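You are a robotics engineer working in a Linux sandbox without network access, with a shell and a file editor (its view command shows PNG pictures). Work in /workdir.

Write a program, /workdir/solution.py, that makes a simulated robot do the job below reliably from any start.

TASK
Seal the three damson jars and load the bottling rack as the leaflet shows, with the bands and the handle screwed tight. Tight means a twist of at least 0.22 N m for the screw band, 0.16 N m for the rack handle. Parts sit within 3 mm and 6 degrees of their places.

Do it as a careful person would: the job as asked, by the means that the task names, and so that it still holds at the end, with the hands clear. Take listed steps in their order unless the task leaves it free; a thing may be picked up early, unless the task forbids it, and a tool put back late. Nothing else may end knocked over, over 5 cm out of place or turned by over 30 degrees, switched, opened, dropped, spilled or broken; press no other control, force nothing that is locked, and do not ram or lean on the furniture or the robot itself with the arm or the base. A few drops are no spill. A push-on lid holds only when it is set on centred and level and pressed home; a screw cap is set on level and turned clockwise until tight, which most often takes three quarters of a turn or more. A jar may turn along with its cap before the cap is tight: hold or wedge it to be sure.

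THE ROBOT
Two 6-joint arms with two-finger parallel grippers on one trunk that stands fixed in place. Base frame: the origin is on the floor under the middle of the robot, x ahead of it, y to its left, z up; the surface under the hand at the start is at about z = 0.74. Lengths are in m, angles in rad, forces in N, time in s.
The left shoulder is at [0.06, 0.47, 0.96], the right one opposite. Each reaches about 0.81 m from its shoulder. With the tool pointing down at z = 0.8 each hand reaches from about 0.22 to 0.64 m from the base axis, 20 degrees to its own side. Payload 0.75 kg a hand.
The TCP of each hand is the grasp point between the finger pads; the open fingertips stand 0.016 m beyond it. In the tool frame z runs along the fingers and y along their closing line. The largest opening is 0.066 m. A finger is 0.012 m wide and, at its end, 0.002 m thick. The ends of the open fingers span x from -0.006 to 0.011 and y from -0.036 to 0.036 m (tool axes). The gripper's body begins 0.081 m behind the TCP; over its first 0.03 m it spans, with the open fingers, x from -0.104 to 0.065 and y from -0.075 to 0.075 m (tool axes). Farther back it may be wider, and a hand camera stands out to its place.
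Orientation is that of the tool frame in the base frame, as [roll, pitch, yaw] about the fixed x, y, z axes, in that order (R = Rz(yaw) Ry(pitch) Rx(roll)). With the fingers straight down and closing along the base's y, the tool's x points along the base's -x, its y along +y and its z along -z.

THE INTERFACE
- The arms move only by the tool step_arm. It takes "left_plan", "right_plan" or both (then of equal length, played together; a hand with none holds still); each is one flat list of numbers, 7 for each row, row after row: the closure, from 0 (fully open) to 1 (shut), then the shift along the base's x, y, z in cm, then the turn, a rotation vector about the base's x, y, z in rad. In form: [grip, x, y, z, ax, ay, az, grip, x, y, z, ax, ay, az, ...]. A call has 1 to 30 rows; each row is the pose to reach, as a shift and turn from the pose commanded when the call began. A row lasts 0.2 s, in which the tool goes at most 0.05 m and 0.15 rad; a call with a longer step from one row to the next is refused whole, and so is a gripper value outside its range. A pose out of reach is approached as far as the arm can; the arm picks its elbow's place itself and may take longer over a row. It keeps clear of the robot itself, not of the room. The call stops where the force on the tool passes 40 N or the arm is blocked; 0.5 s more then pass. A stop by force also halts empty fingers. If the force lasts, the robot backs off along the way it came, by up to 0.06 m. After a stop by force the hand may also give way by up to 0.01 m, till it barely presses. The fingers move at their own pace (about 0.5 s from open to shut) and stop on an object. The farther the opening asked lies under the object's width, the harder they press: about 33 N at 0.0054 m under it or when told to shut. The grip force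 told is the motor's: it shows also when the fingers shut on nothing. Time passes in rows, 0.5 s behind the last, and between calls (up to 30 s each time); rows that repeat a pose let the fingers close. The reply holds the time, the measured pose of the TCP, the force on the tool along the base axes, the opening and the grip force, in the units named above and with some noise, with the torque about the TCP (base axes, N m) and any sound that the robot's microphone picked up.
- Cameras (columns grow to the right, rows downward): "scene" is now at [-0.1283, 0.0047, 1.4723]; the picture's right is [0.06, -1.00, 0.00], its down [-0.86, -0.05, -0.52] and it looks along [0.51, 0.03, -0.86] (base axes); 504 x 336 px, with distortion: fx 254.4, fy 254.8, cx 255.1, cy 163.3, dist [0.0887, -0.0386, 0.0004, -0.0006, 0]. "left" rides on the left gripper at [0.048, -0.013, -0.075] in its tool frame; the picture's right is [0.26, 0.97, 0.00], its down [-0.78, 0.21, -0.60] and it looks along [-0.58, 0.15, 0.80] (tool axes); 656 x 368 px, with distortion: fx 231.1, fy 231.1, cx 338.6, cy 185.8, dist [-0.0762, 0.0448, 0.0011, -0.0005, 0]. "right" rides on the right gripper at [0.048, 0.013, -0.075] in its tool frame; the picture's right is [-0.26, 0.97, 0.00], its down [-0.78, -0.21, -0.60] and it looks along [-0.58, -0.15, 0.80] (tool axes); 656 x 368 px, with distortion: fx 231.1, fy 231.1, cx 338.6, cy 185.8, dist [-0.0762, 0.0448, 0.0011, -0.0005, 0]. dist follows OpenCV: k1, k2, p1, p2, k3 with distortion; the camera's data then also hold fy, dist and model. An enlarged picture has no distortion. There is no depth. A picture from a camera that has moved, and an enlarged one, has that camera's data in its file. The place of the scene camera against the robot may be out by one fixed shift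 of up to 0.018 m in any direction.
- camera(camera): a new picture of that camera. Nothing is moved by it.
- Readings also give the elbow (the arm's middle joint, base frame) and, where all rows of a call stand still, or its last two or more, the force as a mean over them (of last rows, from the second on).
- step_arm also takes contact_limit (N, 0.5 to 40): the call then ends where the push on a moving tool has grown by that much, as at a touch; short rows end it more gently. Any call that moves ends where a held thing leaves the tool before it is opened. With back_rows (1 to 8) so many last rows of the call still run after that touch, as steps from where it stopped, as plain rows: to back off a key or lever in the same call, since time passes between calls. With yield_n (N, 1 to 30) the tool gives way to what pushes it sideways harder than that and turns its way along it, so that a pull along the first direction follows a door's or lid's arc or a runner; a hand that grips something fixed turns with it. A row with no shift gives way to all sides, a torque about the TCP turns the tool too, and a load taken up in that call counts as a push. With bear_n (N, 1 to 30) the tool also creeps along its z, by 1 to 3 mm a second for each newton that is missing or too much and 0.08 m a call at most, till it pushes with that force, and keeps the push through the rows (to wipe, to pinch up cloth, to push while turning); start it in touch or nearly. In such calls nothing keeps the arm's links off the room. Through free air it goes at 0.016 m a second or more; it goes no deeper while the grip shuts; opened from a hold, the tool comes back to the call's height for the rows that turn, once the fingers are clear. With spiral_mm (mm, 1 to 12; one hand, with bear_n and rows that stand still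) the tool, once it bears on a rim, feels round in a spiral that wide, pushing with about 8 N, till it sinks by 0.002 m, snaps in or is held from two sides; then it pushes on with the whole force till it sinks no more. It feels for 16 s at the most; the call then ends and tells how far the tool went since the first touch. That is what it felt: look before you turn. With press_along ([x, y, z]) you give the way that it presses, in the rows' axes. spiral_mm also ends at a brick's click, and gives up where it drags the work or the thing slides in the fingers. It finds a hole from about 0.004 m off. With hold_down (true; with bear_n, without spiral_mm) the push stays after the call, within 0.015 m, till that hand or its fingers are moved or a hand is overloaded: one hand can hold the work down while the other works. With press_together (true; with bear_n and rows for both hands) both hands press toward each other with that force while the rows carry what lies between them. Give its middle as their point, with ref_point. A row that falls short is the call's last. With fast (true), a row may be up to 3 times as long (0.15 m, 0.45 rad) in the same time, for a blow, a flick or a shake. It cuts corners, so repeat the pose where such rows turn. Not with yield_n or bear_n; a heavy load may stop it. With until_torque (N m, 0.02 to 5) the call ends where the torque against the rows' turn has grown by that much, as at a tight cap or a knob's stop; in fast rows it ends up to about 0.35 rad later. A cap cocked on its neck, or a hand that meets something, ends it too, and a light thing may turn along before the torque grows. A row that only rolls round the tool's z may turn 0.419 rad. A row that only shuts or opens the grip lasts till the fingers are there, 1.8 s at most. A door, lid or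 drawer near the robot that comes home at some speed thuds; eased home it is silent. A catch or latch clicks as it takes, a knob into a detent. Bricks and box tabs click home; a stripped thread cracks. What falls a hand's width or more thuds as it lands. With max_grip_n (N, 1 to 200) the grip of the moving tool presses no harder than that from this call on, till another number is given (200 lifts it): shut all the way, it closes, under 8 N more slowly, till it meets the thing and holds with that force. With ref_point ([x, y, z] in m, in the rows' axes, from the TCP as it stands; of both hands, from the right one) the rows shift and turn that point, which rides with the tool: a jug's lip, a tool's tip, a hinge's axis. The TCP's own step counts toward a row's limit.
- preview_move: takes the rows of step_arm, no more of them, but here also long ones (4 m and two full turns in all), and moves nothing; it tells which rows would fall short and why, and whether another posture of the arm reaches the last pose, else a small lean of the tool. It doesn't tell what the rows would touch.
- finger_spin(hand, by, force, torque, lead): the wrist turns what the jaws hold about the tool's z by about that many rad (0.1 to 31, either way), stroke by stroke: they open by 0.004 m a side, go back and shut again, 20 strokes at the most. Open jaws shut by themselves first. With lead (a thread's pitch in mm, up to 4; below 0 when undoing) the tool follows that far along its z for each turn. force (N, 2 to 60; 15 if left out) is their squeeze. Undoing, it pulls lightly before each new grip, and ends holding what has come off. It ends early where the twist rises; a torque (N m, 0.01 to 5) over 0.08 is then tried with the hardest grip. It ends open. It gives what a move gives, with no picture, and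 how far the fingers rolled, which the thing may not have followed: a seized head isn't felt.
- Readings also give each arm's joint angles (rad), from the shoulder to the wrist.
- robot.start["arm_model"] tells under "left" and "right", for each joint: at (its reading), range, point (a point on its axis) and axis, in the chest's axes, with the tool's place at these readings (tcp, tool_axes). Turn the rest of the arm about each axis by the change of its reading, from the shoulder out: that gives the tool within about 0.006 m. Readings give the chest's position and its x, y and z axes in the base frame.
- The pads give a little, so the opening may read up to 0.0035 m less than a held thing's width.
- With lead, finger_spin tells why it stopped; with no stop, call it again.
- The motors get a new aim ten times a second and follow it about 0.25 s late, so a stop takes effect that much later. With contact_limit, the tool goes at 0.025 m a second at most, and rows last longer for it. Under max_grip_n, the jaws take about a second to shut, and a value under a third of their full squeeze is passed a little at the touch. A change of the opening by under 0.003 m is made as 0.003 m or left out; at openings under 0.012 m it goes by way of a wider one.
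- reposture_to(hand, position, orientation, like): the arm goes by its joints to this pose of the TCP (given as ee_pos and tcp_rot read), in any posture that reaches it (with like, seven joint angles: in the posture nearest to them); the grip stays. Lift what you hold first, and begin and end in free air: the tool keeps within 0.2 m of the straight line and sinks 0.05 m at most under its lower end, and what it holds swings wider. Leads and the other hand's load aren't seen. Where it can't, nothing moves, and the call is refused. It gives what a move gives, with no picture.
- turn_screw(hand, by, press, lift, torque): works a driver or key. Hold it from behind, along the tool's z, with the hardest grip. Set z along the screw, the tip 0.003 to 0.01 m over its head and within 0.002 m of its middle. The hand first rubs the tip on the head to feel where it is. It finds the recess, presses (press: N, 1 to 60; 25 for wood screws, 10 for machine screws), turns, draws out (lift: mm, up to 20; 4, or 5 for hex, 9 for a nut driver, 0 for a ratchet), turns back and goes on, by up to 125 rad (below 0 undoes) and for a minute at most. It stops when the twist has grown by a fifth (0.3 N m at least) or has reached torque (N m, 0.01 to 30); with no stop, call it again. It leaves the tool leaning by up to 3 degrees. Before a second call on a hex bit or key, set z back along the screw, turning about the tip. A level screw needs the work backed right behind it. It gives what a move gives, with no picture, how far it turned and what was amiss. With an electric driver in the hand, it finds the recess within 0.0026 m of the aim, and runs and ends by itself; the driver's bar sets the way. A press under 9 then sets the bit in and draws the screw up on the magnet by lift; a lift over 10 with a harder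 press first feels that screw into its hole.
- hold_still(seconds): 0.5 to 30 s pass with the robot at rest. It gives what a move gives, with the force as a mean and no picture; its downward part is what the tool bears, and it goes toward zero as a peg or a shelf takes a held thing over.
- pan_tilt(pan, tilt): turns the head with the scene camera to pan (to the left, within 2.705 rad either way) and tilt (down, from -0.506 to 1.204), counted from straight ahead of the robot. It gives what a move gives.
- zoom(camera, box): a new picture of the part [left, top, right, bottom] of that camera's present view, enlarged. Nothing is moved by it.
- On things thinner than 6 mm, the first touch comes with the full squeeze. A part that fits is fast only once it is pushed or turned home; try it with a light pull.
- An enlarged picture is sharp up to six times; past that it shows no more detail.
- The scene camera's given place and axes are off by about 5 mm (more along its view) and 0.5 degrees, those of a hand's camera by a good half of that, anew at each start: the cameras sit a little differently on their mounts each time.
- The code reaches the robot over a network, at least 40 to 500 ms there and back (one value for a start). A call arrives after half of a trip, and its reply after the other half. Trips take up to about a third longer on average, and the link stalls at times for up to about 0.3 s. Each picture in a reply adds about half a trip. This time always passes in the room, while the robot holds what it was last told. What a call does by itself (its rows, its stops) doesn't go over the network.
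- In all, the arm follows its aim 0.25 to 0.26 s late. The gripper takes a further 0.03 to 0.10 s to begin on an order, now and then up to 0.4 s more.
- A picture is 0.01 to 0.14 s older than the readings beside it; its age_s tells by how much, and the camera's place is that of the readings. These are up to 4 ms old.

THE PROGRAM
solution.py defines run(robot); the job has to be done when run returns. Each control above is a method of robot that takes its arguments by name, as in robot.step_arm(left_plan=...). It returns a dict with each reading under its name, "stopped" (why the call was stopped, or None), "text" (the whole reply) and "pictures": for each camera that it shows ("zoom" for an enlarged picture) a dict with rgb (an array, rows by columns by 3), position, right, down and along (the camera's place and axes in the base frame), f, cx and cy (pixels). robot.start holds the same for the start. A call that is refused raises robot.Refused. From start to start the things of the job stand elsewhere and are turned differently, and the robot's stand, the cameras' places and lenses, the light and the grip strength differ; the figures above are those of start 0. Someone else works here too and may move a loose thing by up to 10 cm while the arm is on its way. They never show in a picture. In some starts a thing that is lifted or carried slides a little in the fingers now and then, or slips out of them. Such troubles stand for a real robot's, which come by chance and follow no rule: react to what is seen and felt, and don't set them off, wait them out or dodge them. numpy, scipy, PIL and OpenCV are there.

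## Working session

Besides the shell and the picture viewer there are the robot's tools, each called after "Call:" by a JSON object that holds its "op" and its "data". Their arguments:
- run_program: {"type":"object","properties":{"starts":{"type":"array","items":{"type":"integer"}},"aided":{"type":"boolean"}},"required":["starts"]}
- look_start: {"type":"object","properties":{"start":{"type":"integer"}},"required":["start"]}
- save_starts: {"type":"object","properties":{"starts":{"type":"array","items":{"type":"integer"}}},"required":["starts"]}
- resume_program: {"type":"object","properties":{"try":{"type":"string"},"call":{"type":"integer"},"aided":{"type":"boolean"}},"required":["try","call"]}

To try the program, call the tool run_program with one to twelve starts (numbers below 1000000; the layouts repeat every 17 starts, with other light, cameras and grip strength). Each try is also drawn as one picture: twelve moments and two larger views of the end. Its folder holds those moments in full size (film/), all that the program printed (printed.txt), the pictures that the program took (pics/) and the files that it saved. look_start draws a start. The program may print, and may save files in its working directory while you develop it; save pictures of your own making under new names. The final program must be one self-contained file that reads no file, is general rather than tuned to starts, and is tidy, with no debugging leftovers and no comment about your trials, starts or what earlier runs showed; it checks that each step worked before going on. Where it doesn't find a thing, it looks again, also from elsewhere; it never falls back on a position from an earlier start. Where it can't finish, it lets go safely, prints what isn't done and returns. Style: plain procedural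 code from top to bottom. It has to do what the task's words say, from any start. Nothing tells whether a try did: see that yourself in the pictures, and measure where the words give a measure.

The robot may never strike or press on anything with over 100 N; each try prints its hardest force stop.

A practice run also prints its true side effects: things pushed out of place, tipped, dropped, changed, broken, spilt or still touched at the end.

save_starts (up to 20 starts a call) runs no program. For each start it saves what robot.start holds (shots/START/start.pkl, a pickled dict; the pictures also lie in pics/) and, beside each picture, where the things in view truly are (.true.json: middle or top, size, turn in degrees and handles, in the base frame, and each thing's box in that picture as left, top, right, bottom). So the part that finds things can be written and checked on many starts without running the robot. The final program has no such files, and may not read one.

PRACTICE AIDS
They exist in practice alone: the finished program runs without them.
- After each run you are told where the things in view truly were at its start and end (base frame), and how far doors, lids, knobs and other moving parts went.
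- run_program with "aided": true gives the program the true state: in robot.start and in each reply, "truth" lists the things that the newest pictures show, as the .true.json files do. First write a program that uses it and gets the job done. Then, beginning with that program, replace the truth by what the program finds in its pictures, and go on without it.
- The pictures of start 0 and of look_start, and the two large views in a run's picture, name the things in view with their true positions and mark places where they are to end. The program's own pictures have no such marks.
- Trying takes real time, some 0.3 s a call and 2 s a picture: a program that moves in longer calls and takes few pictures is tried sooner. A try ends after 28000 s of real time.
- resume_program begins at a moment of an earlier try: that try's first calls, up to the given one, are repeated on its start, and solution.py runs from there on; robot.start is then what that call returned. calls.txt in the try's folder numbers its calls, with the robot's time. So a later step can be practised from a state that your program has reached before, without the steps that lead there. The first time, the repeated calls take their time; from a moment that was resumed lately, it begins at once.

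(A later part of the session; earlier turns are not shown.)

Call:
{"op": "run_program", "data": {"starts": [35,42], "aided": true}}

```text
start 35: the program ran to its end; ended at 118 s after 43 calls; force stops 0; side effects: none; picture: runs/010_start35/film.png
truly, at the start (base frame, m): bottling rack middle [0.444, -0.022, 0.757], turned -94.0 degrees; damson jar middle [0.405, 0.176, 0.786], turned -22.0 degrees; rubber ring middle [0.461, -0.271, 0.759], turned -80.0 degrees; glass lid middle [0.365, -0.521, 0.745], turned 113.0 degrees; damson jar middle [0.618, -0.049, 0.786], turned 34.0 degrees; rubber ring middle [0.475, -0.355, 0.759], turned -81.0 degrees; glass lid middle [0.32, -0.217, 0.745], turned 130.0 degrees; damson jar middle [0.504, 0.227, 0.786], turned -133.0 degrees; rubber ring middle [0.491, -0.437, 0.759], turned -77.0 degrees; glass lid middle [0.326, -0.366, 0.745], turned 92.0 degrees; bottling thermometer middle [0.374, -0.378, 0.752], turned -57.0 degrees; screw band middle [0.301, 0.446, 0.751], turned -70.0 degrees; screw band middle [0.374, 0.282, 0.751], turned 77.0 degrees; screw band middle [0.606, 0.241, 0.751], turned 137.0 degrees; rack handle middle [0.57, -0.43, 0.756], turned 35.0 degrees; ring rest middle [0.475, -0.355, 0.749], turned -80.0 degrees
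truly, at the end (base frame, m): bottling rack middle [0.444, -0.022, 0.757], turned -94.0 degrees; damson jar middle [0.405, 0.176, 0.786], turned -22.0 degrees; rubber ring middle [0.461, -0.271, 0.759], turned -80.0 degrees; glass lid middle [0.365, -0.521, 0.745], turned 113.0 degrees; damson jar middle [0.618, -0.049, 0.786], turned 34.0 degrees; rubber ring middle [0.475, -0.355, 0.759], turned -81.0 degrees; glass lid middle [0.32, -0.217, 0.745], turned 130.0 degrees; damson jar middle [0.504, 0.227, 0.786], turned -133.0 degrees; rubber ring middle [0.491, -0.437, 0.759], turned -77.0 degrees; glass lid middle [0.326, -0.366, 0.745], turned 92.0 degrees; bottling thermometer middle [0.374, -0.378, 0.752], turned -57.0 degrees; screw band middle [0.301, 0.446, 0.751], turned -70.0 degrees; screw band middle [0.374, 0.282, 0.751], turned 77.0 degrees; screw band middle [0.606, 0.241, 0.751], turned 137.0 degrees; rack handle middle [0.57, -0.43, 0.756], turned 35.0 degrees; leaflet middle [0.825, 0.008, 0.873], turned -86.0 degrees
[8]   fit v0 rack good 0.76 n 279 motion [ -7.9  -4.3   2.2 -29.2  11.6  22.2] at [436.1 -26.3 759.2]
[10]   fit v1 rack good 0.77 n 301 motion [  9.5   1.1  -0.7 -14.7   5.2   4.6] at [449.6 -15.1 756.3]
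[13]   fit v2 rack good 0.81 n 296 motion [ -0.7  -2.1   0.9  -0.7 -11.1  -5. ] at [444.2 -18.3 757.9]
[16]   fit v3 rack good 0.76 n 308 motion [-0.5  0.6 -0.8 -8.8  0.8  6.5] at [444.4 -16.6 756.2]
[18]   fit v4 rack good 0.78 n 290 motion [-0.1 -0.3 -0.4  2.4 -1.9  0. ] at [444.  -16.1 756.6]
[20]   fit v5 rack good 0.73 n 318 motion [ 0.3  0.5  0.2 -2.2  1.1  0.9] at [444.3 -15.  757.2]
[22]   fit v6 rack good 0.84 n 317 motion [ 0.   0.2 -0.1 -0.3 -4.1 -0.4] at [443.8 -14.8 756.9]
[22]   solve [0.5 0.4 0.4 0.6 0.3 0.3 0.3] [443.6 -14.8 740. ]
[25]   fit v7 rack good 0.69 n 292 motion [ 15.3 -10.2  -6.6 -43.8 -50.3  43. ] at [458.9 -25.  750.4]
[27]   fit v8 rack good 0.73 n 292 motion [-3.4 -1.3  0.5 11.2 -9.   6.2] at [441.7 -14.7 757.5]
[30]   fit v9 rack good 0.69 n 291 motion [-1.1  5.1  1.6 -0.3 -6.9 -0.2] at [442.5  -9.3 758.6]
[33]   fit v10 rack good 0.73 n 295 motion [-0.5  0.2  0.3  2.4  6.8 -1.2] at [441.3 -14.5 757.3]
[35]   fit v11 rack good 0.72 n 312 motion [-0.3  0.2  0.8  1.3  3.6  4. ] at [441.1 -14.7 757.8]
[37]   fit v12 rack good 0.66 n 316 motion [ 0.5 -0.5 -0.1  0.6  0.1 -3.8] at [441.6 -15.8 756.9]
[39]   fit v13 rack good 0.76 n 305 motion [-0.   0.4  0.4  0.4 -2.3  1.3] at [440.5 -15.4 757.4]
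[39]   solve [0.5 0.4 0.4 0.6 0.3 0.3 0.3 0.5 0.3 0.4 0.4 0.6 0.3 0.3] [440.8 -15.6 740. ]
[40] PLAN jar right 35.0 1.36
Traceback (most recent call last):
  File "solution.py", line 1168, in run
    try: f(robot)
         ~^^^^^^^
  File "solution.py", line 1222, in run
    jar = do("jar", rack, lambda: (rack["pose"][0] + rack["pose"][1] @ CUPS[cup] + 0.004 * UP, EYE), [rack])
  File "solution.py", line 1181, in do
    take(hand, part, grip)
    ~~~~^^^^^^^^^^^^^^^^^^
  File "solution.py", line 1056, in take
    if not refit(view, part, search, [0.01, 0.01, 0.004] + [0.01 if flat else 0.06] * 3):
           ~~~~~^^^^^^^^^^^^^^^^^^^^^^^^^^^^^^^^^^^^^^^^^^^^^^^^^^^^^^^^^^^^^^^^^^^^^^^^
  File "solution.py", line 1032, in refit
    fit = align([view], [(part["kind"], part["pose"])], spread, search, covers(view, [part]), reach, roll)
TypeError: align() takes from 3 to 6 positional arguments but 7 were given

[43] real time 85 cpu 9 pictures 15

start 42: the program ran to its end; ended at 139 s after 46 calls; force stops 0; side effects: none; picture: runs/010_start42/film.png
truly, at the start (base frame, m): bottling rack middle [0.373, -0.029, 0.757], turned -96.0 degrees; damson jar middle [0.578, 0.202, 0.786], turned 71.0 degrees; rubber ring middle [0.509, -0.22, 0.759], turned -90.0 degrees; glass lid middle [0.386, -0.336, 0.745], turned 178.0 degrees; damson jar middle [0.371, 0.208, 0.786], turned -15.0 degrees; rubber ring middle [0.509, -0.305, 0.759], turned -90.0 degrees; glass lid middle [0.284, -0.206, 0.745], turned -162.0 degrees; damson jar middle [0.644, 0.058, 0.786], turned 86.0 degrees; rubber ring middle [0.51, -0.39, 0.759], turned -90.0 degrees; glass lid middle [0.705, -0.368, 0.745], turned -108.0 degrees; bottling thermometer middle [0.382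, -0.315, 0.758], turned 20.0 degrees; screw band middle [0.337, 0.332, 0.751], turned 166.0 degrees; screw band middle [0.516, 0.328, 0.751], turned -114.0 degrees; screw band middle [0.48, 0.23, 0.751], turned -50.0 degrees; rack handle middle [0.535, 0.087, 0.756], turned -109.0 degrees; ring rest middle [0.509, -0.305, 0.749], turned -90.0 degrees
truly, at the end (base frame, m): bottling rack middle [0.373, -0.029, 0.757], turned -96.0 degrees; damson jar middle [0.578, 0.202, 0.786], turned 71.0 degrees; rubber ring middle [0.509, -0.22, 0.759], turned -90.0 degrees; glass lid middle [0.386, -0.336, 0.745], turned 178.0 degrees; damson jar middle [0.371, 0.208, 0.786], turned -15.0 degrees; rubber ring middle [0.509, -0.305, 0.759], turned -90.0 degrees; glass lid middle [0.284, -0.206, 0.745], turned -162.0 degrees; damson jar middle [0.644, 0.058, 0.786], turned 86.0 degrees; rubber ring middle [0.51, -0.39, 0.759], turned -90.0 degrees; glass lid middle [0.705, -0.368, 0.745], turned -108.0 degrees; bottling thermometer middle [0.382, -0.315, 0.758], turned 20.0 degrees; screw band middle [0.337, 0.332, 0.751], turned 166.0 degrees; screw band middle [0.516, 0.328, 0.751], turned -114.0 degrees; screw band middle [0.48, 0.23, 0.751], turned -50.0 degrees; rack handle middle [0.535, 0.087, 0.756], turned -109.0 degrees; ring rest middle [0.509, -0.305, 0.749], turned -90.0 degrees
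[8]   fit v0 rack good 0.79 n 304 motion [-2.9 -1.8 -5.5 -5.6 30.4  5. ] at [370.1 -30.8 751.5]
[10]   fit v1 rack good 0.70 n 296 motion [ -1.3  -0.4  -0.4   5.9 -11.9  -3.1] at [377.  -29.3 756.6]
[13]   fit v2 rack good 0.69 n 302 motion [ 3.8  5.7 -0.9 -2.3 13.8  2.5] at [382.3 -22.7 756.1]
[15]   fit v3 rack good 0.67 n 288 motion [ 0.  -0.5 -0.5 -4.1  2.3  2.9] at [379.4 -25.3 756.5]
[17]   fit v4 rack good 0.74 n 289 motion [-0.2  0.1 -0.4  6.  -5.6 -3.7] at [379.5 -23.9 756.6]
[20]   fit v5 rack good 0.84 n 312 motion [  0.   -0.1  -0.3   2.4 -11.6   0.6] at [379.6 -24.2 756.7]
[23]   fit v6 rack good 0.71 n 279 motion [-0.  -0.3 -0.2 -4.1  0.3  0.8] at [379.3 -24.8 756.8]
[23]   solve [0.3 0.6 0.8 0.4 0.5 0.6 0.2] [379.2 -24.5 740. ]
[27]   fit v7 rack good 0.73 n 281 motion [-11.4 -13.6   1.2   4.5  11.6  12.4] at [367.8 -38.1 758.2]
[29]   fit v8 rack good 0.84 n 317 motion [ 11.    4.    1.2 -15.2  -1.4 -30. ] at [384.6 -27.6 758.2]
[32]   fit v9 rack good 0.77 n 308 motion [-11.4  -0.8  -4.1 -35.4  23.2  -1. ] at [361.8 -31.5 752.9]
[34]   fit v10 rack good 0.88 n 310 motion [-0.7  1.  -0.2 -2.5  3.2 -3.3] at [373.5 -27.4 756.8]
[36]   fit v11 rack good 0.79 n 297 motion [-1.2 -0.  -0.5 -1.  11.  -0.3] at [373.3 -28.3 756.5]
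[38]   fit v12 rack good 0.80 n 321 motion [  0.6   0.8  -0.7  -2.1 -11.4  -1.3] at [376.  -27.2 756.3]
[41]   fit v13 rack good 0.78 n 275 motion [ 0.   0.1  0.3 -7.1 -1.3 -4.4] at [376.  -27.5 757.3]
[41]   solve [0.3 0.5 0.8 0.4 0.5 0.6 0.2 3.  0.5 0.5 0.4 0.7 0.7 0.5] [376.  -27.4 740. ]
[43] PLAN jar left 12.0 0.51
Traceback (most recent call last):
  File "solution.py", line 1168, in run
    try: f(robot)
         ~^^^^^^^
  File "solution.py", line 1222, in run
    jar = do("jar", rack, lambda: (rack["pose"][0] + rack["pose"][1] @ CUPS[cup] + 0.004 * UP, EYE), [rack])
  File "solution.py", line 1181, in do
    take(hand, part, grip)
    ~~~~^^^^^^^^^^^^^^^^^^
  File "solution.py", line 1056, in take
    if not refit(view, part, search, [0.01, 0.01, 0.004] + [0.01 if flat else 0.06] * 3):
           ~~~~~^^^^^^^^^^^^^^^^^^^^^^^^^^^^^^^^^^^^^^^^^^^^^^^^^^^^^^^^^^^^^^^^^^^^^^^^
  File "solution.py", line 1032, in refit
    fit = align([view], [(part["kind"], part["pose"])], spread, search, covers(view, [part]), reach, roll)
TypeError: align() takes from 3 to 6 positional arguments but 7 were given

[46] real time 94 cpu 10 pictures 15
```

```bash
cd /workdir && ls -la . src dev tmp && cat build.sh && wc -l src/*.py dev/*.py
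```

```text
.:
total 108
drwxr-xr-x 10 agent agent  4096 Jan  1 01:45 .
drwxr-xr-x 22 root  root   4096 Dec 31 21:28 ..
drwxr-xr-x  2 agent agent  4096 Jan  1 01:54 __pycache__
-rwxr-xr-x  1 agent agent   345 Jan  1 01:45 build.sh
drwxr-xr-x  2 agent agent  4096 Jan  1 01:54 dev
drwxr-xr-x  2 agent agent  4096 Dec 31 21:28 pics
drwxr-xr-x 21 agent agent  4096 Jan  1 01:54 runs
drwxr-xr-x 39 agent agent  4096 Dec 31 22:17 shots
-rw-r--r--  1 agent agent 60262 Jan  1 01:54 solution.py
drwxr-xr-x  2 agent agent  4096 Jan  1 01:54 src
drwxr-xr-x  3 agent agent  4096 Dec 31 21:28 start0
drwxr-xr-x  2 agent agent  4096 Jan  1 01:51 tmp

dev:
total 52
drwxr-xr-x  2 agent agent 4096 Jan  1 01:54 .
drwxr-xr-x 10 agent agent 4096 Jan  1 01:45 ..
-rw-r--r--  1 agent agent 3784 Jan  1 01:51 dbg.py
-rw-r--r--  1 agent agent  864 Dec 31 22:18 e0.py
-rw-r--r--  1 agent agent 2489 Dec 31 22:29 fit0.py
-rw-r--r--  1 agent agent 2650 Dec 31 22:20 kin.py
-rw-r--r--  1 agent agent 1711 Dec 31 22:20 t1.py
-rw-r--r--  1 agent agent 1664 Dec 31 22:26 t2.py
-rw-r--r--  1 agent agent 1946 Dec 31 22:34 t3.py
-rw-r--r--  1 agent agent 1680 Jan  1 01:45 t4.py
-rw-r--r--  1 agent agent 4011 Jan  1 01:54 t5.py
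-rw-r--r--  1 agent agent 2881 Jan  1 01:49 vis.py
-rw-r--r--  1 agent agent 2084 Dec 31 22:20 x.py

src:
total 72
drwxr-xr-x  2 agent agent  4096 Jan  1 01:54 .
drwxr-xr-x 10 agent agent  4096 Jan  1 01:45 ..
-rw-r--r--  1 agent agent  6220 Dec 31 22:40 a_core.py
-rw-r--r--  1 agent agent 15949 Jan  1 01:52 c_vision.py
-rw-r--r--  1 agent agent  7112 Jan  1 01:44 d_motion.py
-rw-r--r--  1 agent agent  6363 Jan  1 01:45 e_space.py
-rw-r--r--  1 agent agent  7772 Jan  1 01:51 f_look.py
-rw-r--r--  1 agent agent  4205 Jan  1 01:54 g_plan.py
-rw-r--r--  1 agent agent  4827 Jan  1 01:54 h_hands.py

tmp:
total 182192
drwxr-xr-x  2 agent agent     4096 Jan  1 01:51 .
drwxr-xr-x 10 agent agent     4096 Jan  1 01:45 ..
-rw-r--r--  1 agent agent  1376136 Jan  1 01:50 a.png
-rw-r--r--  1 agent agent      618 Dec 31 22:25 an1.py
-rw-r--r--  1 agent agent     1094 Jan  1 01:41 an10.py
-rw-r--r--  1 agent agent      497 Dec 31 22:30 an2.py
-rw-r--r--  1 agent agent      593 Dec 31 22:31 an3.py
-rw-r--r--  1 agent agent     1792 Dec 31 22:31 an4.py
-rw-r--r--  1 agent agent      572 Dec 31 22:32 an5.py
-rw-r--r--  1 agent agent     1434 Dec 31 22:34 an6.py
-rw-r--r--  1 agent agent     1049 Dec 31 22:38 an7.py
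-rw-r--r--  1 agent agent     1945 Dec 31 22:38 an8.py
-rw-r--r--  1 agent agent     1439 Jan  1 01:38 an9.py
-rw-r--r--  1 agent agent  1409487 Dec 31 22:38 b.png
-rw-r--r--  1 agent agent   178183 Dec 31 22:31 cal.pkl
-rw-r--r--  1 agent agent     2113 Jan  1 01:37 dims.py
-rw-r--r--  1 agent agent      946 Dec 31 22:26 dump.py
-rw-r--r--  1 agent agent      583 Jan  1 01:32 f1.py
-rw-r--r--  1 agent agent     2666 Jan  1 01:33 f2.py
-rw-r--r--  1 agent agent     2758 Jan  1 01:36 f3.py
-rw-r--r--  1 agent agent      583 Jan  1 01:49 fits.py
-rw-r--r--  1 agent agent     2151 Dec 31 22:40 g1.pkl
-rw-r--r--  1 agent agent     1078 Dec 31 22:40 g1.py
-rw-r--r--  1 agent agent      288 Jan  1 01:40 j1.py
-rw-r--r--  1 agent agent      796 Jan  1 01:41 j2.pkl
-rw-r--r--  1 agent agent      850 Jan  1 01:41 j2.py
-rw-r--r--  1 agent agent 87852632 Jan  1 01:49 j3.pkl
-rw-r--r--  1 agent agent     2243 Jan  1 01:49 j3.py
-rw-r--r--  1 agent agent 87850490 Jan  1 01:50 j4.pkl
-rw-r--r--  1 agent agent     2834 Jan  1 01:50 j4.py
-rw-r--r--  1 agent agent      610 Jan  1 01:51 j5.py
-rw-r--r--  1 agent agent      500 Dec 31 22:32 jar.py
-rw-r--r--  1 agent agent  2770448 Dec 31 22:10 m0.png
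-rw-r--r--  1 agent agent  2708007 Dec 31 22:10 m1.png
-rw-r--r--  1 agent agent  2265541 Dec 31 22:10 m2.png
-rw-r--r--  1 agent agent      544 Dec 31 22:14 mont.py
-rw-r--r--  1 agent agent     4335 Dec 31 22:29 rackfit.py
-rw-r--r--  1 agent agent      510 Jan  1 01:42 top.py
-rw-r--r--  1 agent agent      575 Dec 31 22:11 tr.py
#!/bin/sh
# ./build.sh            -> final solution.py
# ./build.sh dev [file] -> with logging (and an experiment's run())
cd /workdir
if [ "$1" = dev ]; then cat src/[a-z]_*.py dev/dbg.py $2 > solution.py; echo "run = guarded(run)" >> solution.py
else cat src/[a-z]_*.py > solution.py; fi
python3 -m py_compile solution.py && wc -l solution.py
  178 src/a_core.py
  290 src/c_vision.py
  158 src/d_motion.py
  138 src/e_space.py
  156 src/f_look.py
   93 src/g_plan.py
   97 src/h_hands.py
   61 dev/dbg.py
   18 dev/e0.py
   45 dev/fit0.py
   53 dev/kin.py
   34 dev/t1.py
   34 dev/t2.py
   43 dev/t3.py
   28 dev/t4.py
   56 dev/t5.py
   36 dev/vis.py
   38 dev/x.py
 1556 total
```

```bash
cd /workdir && cat src/a_core.py src/c_vision.py
```

```text
"""Seal three damson jars and load the bottling rack as the leaflet shows."""
import cv2
import numpy as np
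from scipy.optimize import least_squares
from scipy.spatial.transform import Rotation

# ---------------------------------------------------------------- geometry

TABLE = 0.74
UP = np.array([0.0, 0.0, 1.0])
EYE = np.eye(3)
DOWN = np.diag([-1.0, 1.0, -1.0])


def norm(v):
    return float(np.linalg.norm(v))


def unit(v):
    return np.asarray(v, float) / max(norm(v), 1e-12)


def cross(a, b):
    return np.array([a[1] * b[2] - a[2] * b[1], a[2] * b[0] - a[0] * b[2], a[0] * b[1] - a[1] * b[0]])


def rx(a):
    c, s = np.cos(a), np.sin(a)
    return np.array([[1, 0, 0], [0, c, -s], [0, s, c]])


def ry(a):
    c, s = np.cos(a), np.sin(a)
    return np.array([[c, 0, s], [0, 1, 0], [-s, 0, c]])


def rz(a):
    c, s = np.cos(a), np.sin(a)
    return np.array([[c, -s, 0], [s, c, 0], [0, 0, 1]])


def turn(v):
    """The rotation matrix of a rotation vector."""
    return cv2.Rodrigues(np.asarray(v, float))[0]


def turn_of(R):
    """The rotation vector of a rotation matrix."""
    return Rotation.from_matrix(R).as_rotvec()


def angle(a, b):
    return float(np.arctan2(norm(cross(a, b)), np.dot(a, b)))


def swing(a, b):
    """The smallest rotation that takes direction a to direction b."""
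    axis = cross(a, b)
    if norm(axis) < 1e-9:
        axis = cross(a, [0.6, 0.7, 0.3])
    return turn(unit(axis) * angle(a, b))


def heading(a):
    return np.array([np.cos(a), np.sin(a), 0.0])


def compose(a, b):
    """Poses are (position, rotation) pairs; this is pose b, given in frame a, in a's own frame of reference."""
    return a[0] + a[1] @ b[0], a[1] @ b[1]


def invert(a):
    return -a[1].T @ a[0], a[1].T


def shifted(a, d):
    return a[0] + d, a[1]


# ---------------------------------------------------------------- the arms' kinematics

SIDE = {"left": -1, "right": 1}
OTHER = {"left": "right", "right": "left"}
SHOULDER = {hand: np.array([0.06, -0.47 * s, 0.96]) for hand, s in SIDE.items()}
UPPER_ARM = np.array([0.05955, 0.0, 0.3])
FOREARM = 0.3
WRIST_TO_TCP = 0.1997
LINK_TO_TOOL = np.array([[0, 0, 1.0], [0, 1, 0], [-1, 0, 0]])
# Joint ranges that are used: the elbow stays bent and the wrist stays away from its straight, singular posture.
JOINT_MIN = np.array([-1.2, -1.1, 0.42, -2.9, 0.28, -2.97])
JOINT_MAX = np.array([1.7, 1.17, 2.9, 2.9, 2.12, 2.97])
MAX_OPENING = 0.066

ARM = {}


def chain(hand, q):
    """The nominal tool pose at joint angles q, with the joints' axes and a point on each."""
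    s, base = SIDE[hand], SHOULDER[hand]
    waist = rz(s * q[0])
    upper = waist @ ry(q[1])
    fore = upper @ ry(q[2] - np.pi / 2)
    rolled = fore @ rx(s * q[3])
    palm = rolled @ ry(q[4]) @ rx(s * q[5])
    elbow = base + upper @ UPPER_ARM
    wrist = elbow + FOREARM * fore[:, 0]
    axes = np.array([s * UP, waist[:, 1], waist[:, 1], s * fore[:, 0], rolled[:, 1], s * palm[:, 0]])
    points = np.array([base, base, elbow, wrist, wrist, wrist])
    return wrist + WRIST_TO_TCP * palm[:, 0], palm @ LINK_TO_TOOL, axes, points


def forward(hand, q):
    return chain(hand, q)[:2]


def inverse(hand, pose):
    """Joint angles for a nominal tool pose, or None where it is out of reach."""
    s, palm = SIDE[hand], pose[1] @ LINK_TO_TOOL.T
    w = pose[0] - WRIST_TO_TCP * palm[:, 0] - SHOULDER[hand]
    out, a, d = np.hypot(w[0], w[1]), norm(UPPER_ARM), norm(w)
    if not 0.05 < d < a + FOREARM - 1e-4:
        return None
    kink = np.arctan2(UPPER_ARM[0], UPPER_ARM[2])
    waist = np.arctan2(w[1], w[0])
    lift = np.arctan2(out, w[2]) - np.arccos((a * a + d * d - FOREARM ** 2) / (2 * a * d)) - kink
    bend = np.pi - np.arccos((a * a + FOREARM ** 2 - d * d) / (2 * a * FOREARM)) + kink
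    M = (rz(waist) @ ry(lift + bend - np.pi / 2)).T @ palm
    return np.array([s * waist, lift, bend, s * np.arctan2(M[1, 0], -M[2, 0]),
                     np.arccos(np.clip(M[0, 0], -1, 1)), s * np.arctan2(M[0, 1], M[0, 2])])


def gravity_levers(q):
    """How hard the arm's weight pulls on each joint, as a lever arm in m."""
    pitch = q[1] + q[2] - np.pi / 2
    upper = UPPER_ARM[0] * np.cos(q[1]) + UPPER_ARM[2] * np.sin(q[1])
    palm = 0.03 * (np.cos(pitch) * np.cos(q[4]) - np.sin(pitch) * np.cos(q[3]) * np.sin(q[4]))
    fore = 0.52 * FOREARM * np.cos(pitch) + palm
    twist = -0.03 * np.cos(pitch) * np.sin(q[3]) * np.sin(q[4])
    nod = 0.03 * (np.cos(pitch) * np.cos(q[3]) * np.cos(q[4]) - np.sin(pitch) * np.sin(q[4]))
    return np.array([0.0, 0.83 * upper + fore, fore, twist, nod, 0.0])


# An arm's errors: joint zeros (6), bending under its weight (6), base shift and turn (6), camera shift and turn (6).
ERROR_SPREAD = np.array([0.02, 0.02, 0.02, 0.03, 0.03, 0.04, 1e-6, 0.03, 0.06, 0.1, 0.1, 1e-6,
                         0.008, 0.008, 0.008, 0.01, 0.01, 0.01, 0.004, 0.004, 0.004, 0.008, 0.008, 0.008])


def camera_pose(hand, q, errors=None):
    """Where a hand's camera truly is when its arm reads q."""
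    e = ARM[hand]["errors"] if errors is None else errors
    p, R = forward(hand, q + e[:6] + e[6:12] * gravity_levers(q))
    B = turn(e[15:18])
    flange = SHOULDER[hand] + e[12:15] + B @ (p - SHOULDER[hand]), B @ R
    mount = ARM[hand]["mount"]
    return compose(flange, (mount[0] + e[18:21], turn(e[21:24]) @ mount[1]))


def tool_pose(hand, q=None):
    """Where the fingers truly are when the arm reads q (by default: now)."""
    return compose(camera_pose(hand, ARM[hand]["q"] if q is None else q), ARM[hand]["fingers"])


def joints_for(hand, pose, margin=0.0):
    """The readings at which the fingers truly have this pose, or None where the arm cannot take it."""
    e, mount = ARM[hand]["errors"], ARM[hand]["mount"]
    camera = compose(pose, invert(ARM[hand]["fingers"]))
    p, R = compose(camera, invert((mount[0] + e[18:21], turn(e[21:24]) @ mount[1])))
    B = turn(-e[15:18])
    q = inverse(hand, (SHOULDER[hand] + B @ (p - SHOULDER[hand] - e[12:15]), B @ R))
    if q is None:
        return None
    q = q - e[:6]
    q = q - e[6:12] * gravity_levers(q)
    q[5] = (q[5] + np.pi) % (2 * np.pi) - np.pi
    return q if (q > JOINT_MIN + margin).all() and (q < JOINT_MAX - margin).all() else None


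# ---------------------------------------------------------------- the parts' shapes

def tube(r_out, z0, z1, edges="tbw", r_in=0.0, x=0.0, y=0.0):
    """A tube or cylinder, sizes in mm. Edges that show: t(op) and b(ottom) rims, T and B inner rims, w(all).

    A g among them marks glass, which hides only glass.
    """
    return (x / 1e3, y / 1e3, r_in / 1e3, r_out / 1e3, z0 / 1e3, z1 / 1e3, edges)


CUPS = [0.0662 * heading(np.pi / 2 + k * 2 * np.pi / 3) for k in range(3)]
SHAPE = {
    "rack": [tube(104.6, 0, 4, "t"), tube(13.8, 4, 20, "tw"), tube(3, 20, 34, "tw")]
    + [tube(34.4, 4, 26, "tTw", 31.3, 1e3 * c[0], 1e3 * c[1]) for c in CUPS],
    "jar": [tube(30, 0, 64, "bwg"), tube(26, 64, 84, "g"), tube(20.2, 84, 92, "g"), tube(27.3, 3, 63, "w"),
            tube(23, 63, 81, "")],
    "ring": [tube(26, 0, 2.4, "tbTBw", 21)],
    "lid": [tube(26, 0, 9.2)],
    "band": [tube(30, 0, 21.4, "bBw", 28), tube(30, 21.4, 22.8, "tTB", 20.2)],
    "handle": [tube(13.3, 0, 3.9, "tbBw", 3.3), tube(7.5, 3.9, 95.2, "w"), tube(17, 95.2, 135, "tbTw", 3.5)],
    "thermometer": [tube(2.5, 0, 85, "w"), tube(21, 85, 98)],
}
# Arcs that show on a jar's glass top: radius, height, from and to which angle off the viewer, darker inside (1) or out.
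JAR_ARCS = [(20.0, 84.3, 0, 50, -1), (23.2, 80.7, 0, 150, 1), (26.7, 78.0, 0, 90, 1), (26.4, 80.4, 0, 30, -1),
            (25.9, 83.9, 30, 180, 1), (20.0, 91.9, 70, 180, 1), (20.6, 84.0, 135, 180, 1), (29.3, 65.3, 60, 115, 1)]
HEIGHT = {kind: max(t[5] for t in tubes) for kind, tubes in SHAPE.items()}
RADIUS = {kind: max(t[3] for t in tubes) for kind, tubes in SHAPE.items()}
SIZE = {kind: np.hypot(HEIGHT[kind], RADIUS[kind]) for kind in SHAPE}
# Parts that stand out by their colour are found by their outline in this mix of the log red, green and blue.
TINT = {"ring": np.array([1.0, -1.0, 0.0]), "band": np.array([0.4, 0.6, -1.0]), "jar": np.array([-0.5, -0.4, -0.3])}


def middle(kind, pose):
    return pose[0] + pose[1][:, 2] * HEIGHT[kind] / 2


def opaque(kind):
    return [t for t in SHAPE[kind] if "g" not in t[6]]


def hidden(eye, points, tubes, slack=0.0003):
    """Which of the points lie behind one of the tubes, seen from eye (all in the tubes' frame)."""
    ray, out = points - eye, np.zeros(len(points), bool)
    a = ray[:, 0] ** 2 + ray[:, 1] ** 2 + 1e-18
    dz = np.where(np.abs(ray[:, 2]) < 1e-9, 1e-9, ray[:, 2])
    for x, y, r_in, r_out, z0, z1, _ in tubes:
        ox, oy = eye[0] - x, eye[1] - y
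        b, c = ray[:, 0] * ox + ray[:, 1] * oy, ox * ox + oy * oy
        t0, t1 = (z0 + slack - eye[2]) / dz, (z1 - slack - eye[2]) / dz
        square = b * b - a * (c - (r_out - slack) ** 2)
        root = np.sqrt(np.maximum(square, 0))
        enter = np.maximum(np.maximum(np.minimum(t0, t1), 0), (-b - root) / a)
        leave = np.minimum(np.minimum(np.maximum(t0, t1), 1), (-b + root) / a)
        hit = (square > 0) & (enter < leave)
        if r_in > 0:
            square = b * b - a * (c - (r_in + slack) ** 2)
            root = np.sqrt(np.maximum(square, 0))
            hit &= ~((square > 0) & ((-b - root) / a <= enter) & ((-b + root) / a >= leave))
        out |= hit
    return out


def outline(kind, pose, eye, step):
    """Points on the part's visible edges, a step apart, with their tangents and outward directions."""
    eye, layers = pose[1].T @ (eye - pose[0]), {}
    for x, y, r_in, r_out, z0, z1, edges in SHAPE[kind]:
        found = layers.setdefault("g" in edges, [np.zeros((0, 9))])
        for mark, r, z, cap, wall in (("t", r_out, z1, 1, 1), ("b", r_out, z0, -1, 1),
                                      ("T", r_in, z1, 1, -1), ("B", r_in, z0, -1, -1)):
            if mark in edges:
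                a = np.linspace(0, 2 * np.pi, max(8, int(2 * np.pi * r / step)), endpoint=False)
                radial = np.stack([np.cos(a), np.sin(a), 0 * a], 1)
                P = [x, y, z] + r * radial
                rim = np.hstack([P, radial[:, [1, 0, 2]] * [-1, 1, 0], wall * radial + cap * UP])
                if kind in TINT:
                    rim = rim[cap * (eye[2] - z) * wall * ((eye - P) * radial).sum(1) < 0]
                found.append(rim)
        off = np.hypot(eye[0] - x, eye[1] - y)
        if "w" in edges and off > r_out:
            n = max(1, int((z1 - z0) / step))
            heights = np.outer(z0 + (z1 - z0) * (np.arange(n) + 0.5) / n, UP)
            for sign in (-1, 1):
                radial = heading(np.arctan2(eye[1] - y, eye[0] - x) + sign * np.arccos(r_out / off))
                found.append(np.hstack([[x, y, 0] + r_out * radial + heights, np.tile(np.r_[UP, radial], (n, 1))]))
    layers = {glass: np.vstack(found) for glass, found in layers.items()}
    found = [P[~hidden(eye, P[:, :3], SHAPE[kind] if glass else opaque(kind))] for glass, P in layers.items()]
    for r, z, start, end, sign in JAR_ARCS if kind == "jar" else ():
        a = np.arange(np.radians(start), np.radians(end), 700 * step / r) + 350 * step / r
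        a = np.arctan2(eye[1], eye[0]) + np.r_[a, -a]
        radial = np.stack([np.cos(a), np.sin(a), 0 * a], 1)
        found.append(np.hstack([(r * radial + z * UP) / 1e3, radial[:, [1, 0, 2]] * [-1, 1, 0], sign * radial]))
    found = np.vstack(found)
    return pose[0] + found[:, :3] @ pose[1].T, found[:, 3:6] @ pose[1].T, found[:, 6:] @ pose[1].T


# ---------------------------------------------------------------- pictures

def project(view, points):
    X = (np.asarray(points) - view["pose"][0]) @ view["pose"][1]
    depth = np.maximum(X[..., 2], 1e-3)
    x, y = X[..., 0] / depth, X[..., 1] / depth
    if view["dist"] is not None:
        k1, k2, p1, p2, k3 = view["dist"]
        r2 = np.minimum(x * x + y * y, 4.0)
        k = 1 + r2 * (k1 + r2 * (k2 + r2 * k3))
        x, y = x * k + 2 * p1 * x * y + p2 * (r2 + 2 * x * x), y * k + p1 * (r2 + 2 * y * y) + 2 * p2 * x * y
    return np.stack([view["cx"] + view["fx"] * x, view["cy"] + view["fy"] * y], -1)


def read_view(picture):
    """A picture with its camera's data as read; "log" is its smoothed logarithm, "mask" what is not to be used."""
    u, _, vt = np.linalg.svd(np.stack([picture["right"], picture["down"], picture["along"]], 1))
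    rgb = np.asarray(picture["rgb"])
    return {"rgb": rgb, "log": cv2.GaussianBlur(np.log(rgb.astype(np.float32) + 20), (0, 0), 0.8),
            "pose": (np.array(picture["position"], float), u @ vt), "mask": np.zeros(rgb.shape[:2], bool),
            "fx": picture["f"], "fy": picture.get("fy", picture["f"]), "cx": picture["cx"], "cy": picture["cy"],
            "dist": picture.get("dist")}


def in_view(view, pixels, border=3):
    rows, cols = view["mask"].shape
    u, v = pixels[..., 0], pixels[..., 1]
    inside = (u > border) & (u < cols - 1 - border) & (v > border) & (v < rows - 1 - border)
    inside[inside] = ~view["mask"][v[inside].astype(int), u[inside].astype(int)]
    return inside


def pixel_size(view, point):
    """The length in m that one pixel covers at a point."""
    return max(0.03, (point - view["pose"][0]) @ view["pose"][1][:, 2]) / view["fx"]


def sample(image, pixels):
    pixels = pixels.astype(np.float32)
    return cv2.remap(image, pixels[..., 0], pixels[..., 1], cv2.INTER_LINEAR, borderMode=cv2.BORDER_REPLICATE)


def image_edges(view, P, tangent, outward):
    """Pixels of edge points, and the edges' outward normals in the picture."""
    p = project(view, P)
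    along = project(view, P + 1e-4 * tangent) - p
    n = along[:, ::-1] * [1, -1] / (np.linalg.norm(along, axis=1)[:, None] + 1e-12)
    n *= np.where(((project(view, P + 1e-4 * outward) - p) * n).sum(1) < 0, -1, 1)[:, None]
    return p, n


def seen_edges(view, kind, pose, covers=(), spacing=5.0):
    """A part's edge points that no other part (covers: kind and pose) hides, with their pixels and normals."""
    eye = view["pose"][0]
    P, tangent, outward = outline(kind, pose, eye, max(spacing * pixel_size(view, pose[0]), 0.0008))
    keep = (P - eye) @ view["pose"][1][:, 2] > 0.02
    for other, (p, R) in covers:
        keep &= ~hidden(R.T @ (eye - p), (P - p) @ R, opaque(other), -0.0003)
    return (P[keep],) + image_edges(view, P[keep], tangent[keep], outward[keep])


def nearest_edges(view, tint, p, n, reach):
    """For each pixel, the offset along its normal to the best edge within about reach pixels, and that edge's weight."""
    step = max(0.5, reach / 6)
    s = np.arange(-np.ceil(2 * reach / step) - 2, np.ceil(2 * reach / step) + 2.5) * step
    line = p[:, None] + s[:, None] * n[:, None]
    side = (n[:, ::-1] * [1, -1])[:, None]
    profile = sum(sample(view["log"], line + k * side) for k in (-1.2, 0, 1.2)) / 3
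    rise = (profile[:, 2:] - profile[:, :-2]) / min(2 * step, 2.5)
    g = np.linalg.norm(rise, axis=2) if tint is None else np.maximum(-rise @ tint, 0) * 1.5
    peaks = (g[:, 1:-1] > g[:, :-2]) & (g[:, 1:-1] >= g[:, 2:])
    score = np.sqrt(np.minimum(g[:, 1:-1], 0.3)) * peaks * np.exp(-0.5 * (s[2:-2] / reach) ** 2)
    i, rows = score.argmax(1) + 1, np.arange(len(g))
    a, b, c = g[rows, i - 1], g[rows, i], g[rows, i + 1]
    real = score.max(1) > 0
    offset = s[i + 1] + step * 0.5 * (a - c) / np.minimum(a - 2 * b + c, -1e-9) * real
    return offset, np.clip((b - 0.012) / 0.05, 0, 1) * real


def edge_field(view, tint, blur):
    """Two images that tell each pixel's edge direction, weighted by how distinct the edge is."""
    key = (None if tint is None else tuple(tint), round(blur, 1))
    if key not in view:
        image = view["log"] if tint is None else (view["log"] @ tint.astype(np.float32))[..., None]
        gy, gx = np.gradient(image, axis=(0, 1))
        xx, yy, xy = (gx * gx).sum(2), (gy * gy).sum(2), (gx * gy).sum(2)
        if tint is None:
            field = np.dstack([xx - yy, 2 * xy]) / (xx + yy + 0.045 ** 2)[..., None]
        else:
            field = -np.dstack([gx, gy]) / np.sqrt(xx + yy + 0.08 ** 2)[..., None]
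        field[view["mask"]] = 0
        field[[0, -1]] = field[:, [0, -1]] = 0
        view[key] = cv2.GaussianBlur(field.astype(np.float32), (0, 0), blur)
    return view[key]


def edge_match(view, tint, pixels, n, blur):
    """How well edges with normals n lie on the picture's edges, summed, for each row of their pixels."""
    if tint is None:
        n = np.stack([n[:, 0] ** 2 - n[:, 1] ** 2, 2 * n[:, 0] * n[:, 1]], 1)
    return np.einsum("spk,pk->s", sample(edge_field(view, tint, blur), pixels), n)


def moved(pose, centre, motion):
    """The pose after a motion: a shift and a rotation vector about centre."""
    R = turn(motion[3:])
    return centre + motion[:3] + R @ (pose[0] - centre), R @ pose[1]


def slide(view, parts, centre, spread, motion, reach, depth, covers, rolls):
    """Search a grid around motion, reach across the line of sight and depth along it, for the best matches of edges."""
    size, (eye, axes), now = pixel_size(view, centre), view["pose"], centre + motion[:3]
    stride = max(0.7, reach / size / 11)
    steps = np.arange(-np.ceil(reach / size / stride), np.ceil(reach / size / stride) + 1) * stride
    ray, freedom = unit(now - eye), np.diag(np.square(spread[:3]))
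    to_pixels = (project(view, now + 1e-3 * EYE) - project(view, now)).T / 1e-3
    across = freedom @ to_pixels.T @ np.linalg.inv(to_pixels @ freedom @ to_pixels.T)
    depths = np.linspace(-depth, depth, 5) if depth > 2 * stride * size else [0.0]
    grid = np.stack(np.meshgrid(steps, steps, depths), -1).reshape(-1, 3) @ np.vstack([across.T, ray])
    peaks = []
    for roll in rolls:
        trial = np.r_[motion[:3], turn_of(turn(roll * (UP if spread[3] < spread[5] else ray)) @ turn(motion[3:]))]
        placed = [(kind, moved(pose, centre, trial)) for kind, pose in parts]
        score, count = np.zeros(len(grid)), 1
        for i, (kind, pose) in enumerate(placed):
            P, p, n = seen_edges(view, kind, pose, list(covers) + placed[:i] + placed[i + 1:], 8.0)
            if len(p):
                flow = np.stack([project(view, P + 1e-3 * d) - p for d in EYE]).reshape(3, -1) / 1e-3
                score += edge_match(view, TINT.get(kind), p + (grid @ flow).reshape(len(grid), -1, 2), n, 0.6 * stride)
                count += len(p)
        score *= np.exp(-0.01 * np.square((motion[:3] + grid) / spread[:3]).sum(1)) / count
        for _ in range(3):
            i = score.argmax()
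            peaks.append((score[i], trial + np.r_[grid[i], 0, 0, 0]))
            apart = grid - grid[i]
            score[np.linalg.norm(apart - 0.8 * np.outer(apart @ ray, ray), axis=1) < 2.2 * stride * size] = -1
    peaks.sort(key=lambda peak: -peak[0])
    return [motion for score, motion in peaks[:4] if score >= min(0.7 * peaks[0][0], peaks[0][0])]


def refine(edges_at, centre, spread, motion, reach):
    """Least squares for the motion that lays edges on the pictures'.

    edges_at(motion) lists (view, tint, points, pixels, normals); spread is the prior's (3 m, 3 rad); reach is in m.
    """
    prior, motion = np.diag(1 / np.square(spread)), np.array(motion, float)
    fit = {"motion": motion, "good": 0.0, "count": 0, "info": 0 * prior}
    for wide in list(reach * 0.75 ** np.arange(max(2, int(np.log(reach / 0.0002) / 0.29)))) + [0]:
        rows = []
        for view, tint, P, p, n in edges_at(motion):
            keep = in_view(view, p)
            if keep.any():
                P, p, n, size = P[keep], p[keep], n[keep], pixel_size(view, centre)
                floor = max(1.0, 0.0003 / size)
                width = max(floor, wide / size)
                offset, weight = nearest_edges(view, tint, p, n, width)
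                J = np.stack([((project(view, P + 1e-4 * d) - p) * n).sum(1) for d in EYE], 1) / 1e-4
                J = np.hstack([J, np.cross(P - centre - motion[:3], J)])
                rows.append(np.column_stack([J / width, offset / width, weight, np.full(len(P), width / floor)]))
        if not rows:
            return fit
        rows = np.vstack(rows)
        J, offset, weight, step = rows[:, :6], rows[:, 6], rows[:, 7], np.zeros(6)
        trust = min(1.0, 60 / len(rows)) / 0.4 ** 2
        for _ in range(4):
            w = trust * weight / (1 + ((offset - J @ step) / 0.5) ** 2)
            info = (J * w[:, None]).T @ J
            step = np.linalg.solve(info + prior, J.T @ (w * offset) - prior @ motion)
        motion = np.r_[motion[:3] + step[:3], turn_of(turn(step[3:]) @ turn(motion[3:]))]
        good = float(np.mean((np.abs(offset - J @ step) * rows[:, 8] < 0.9) * np.minimum(1, 2 * weight)))
        fit = {"motion": motion, "good": good, "count": len(rows), "info": info}
    return fit


def align(views, parts, spread, search=0.0, covers=(), reach=0.001, roll=0.0):
    """Fit parts (kind and pose), moving as one body, to the views; fit["pose"] is that of the first part.

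    They may be off by search (m) and roll (rad) as a whole, and after that their edges by reach (m).
    """
    centre = middle(*parts[0])

    def edges_at(motion):
        now = [(k, moved(pose, centre, motion)) for k, pose in parts]
        return [(view, TINT.get(k)) + seen_edges(view, k, pose, list(covers) + now[:i] + now[i + 1:])
                for view in views for i, (k, pose) in enumerate(now)]

    starts, spread, rolls = [np.zeros(6)], np.array(spread), np.linspace(-roll, roll, 5 if roll else 1)
    if search:
        depth = min(0.016, 2 / norm(unit(centre - views[0]["pose"][0]) / spread[:3]))
        starts = [slide(views[0], parts, centre, spread, rough, 0.3 * search, 0.6 * depth, covers, 0.3 * rolls)[0]
                  for rough in slide(views[0], parts, centre, spread, starts[0], search, depth, covers, rolls)]
    fit = max((refine(edges_at, centre, spread, start, max(reach, search / 25)) for start in starts),
              key=lambda fit: fit["good"] * fit["count"] ** 0.3 - 0.02 * norm(fit["motion"] / spread) ** 2)
    fit["pose"], fit["centre"] = moved(parts[0][1], centre, fit["motion"]), centre + fit["motion"][:3]
    return fit
```

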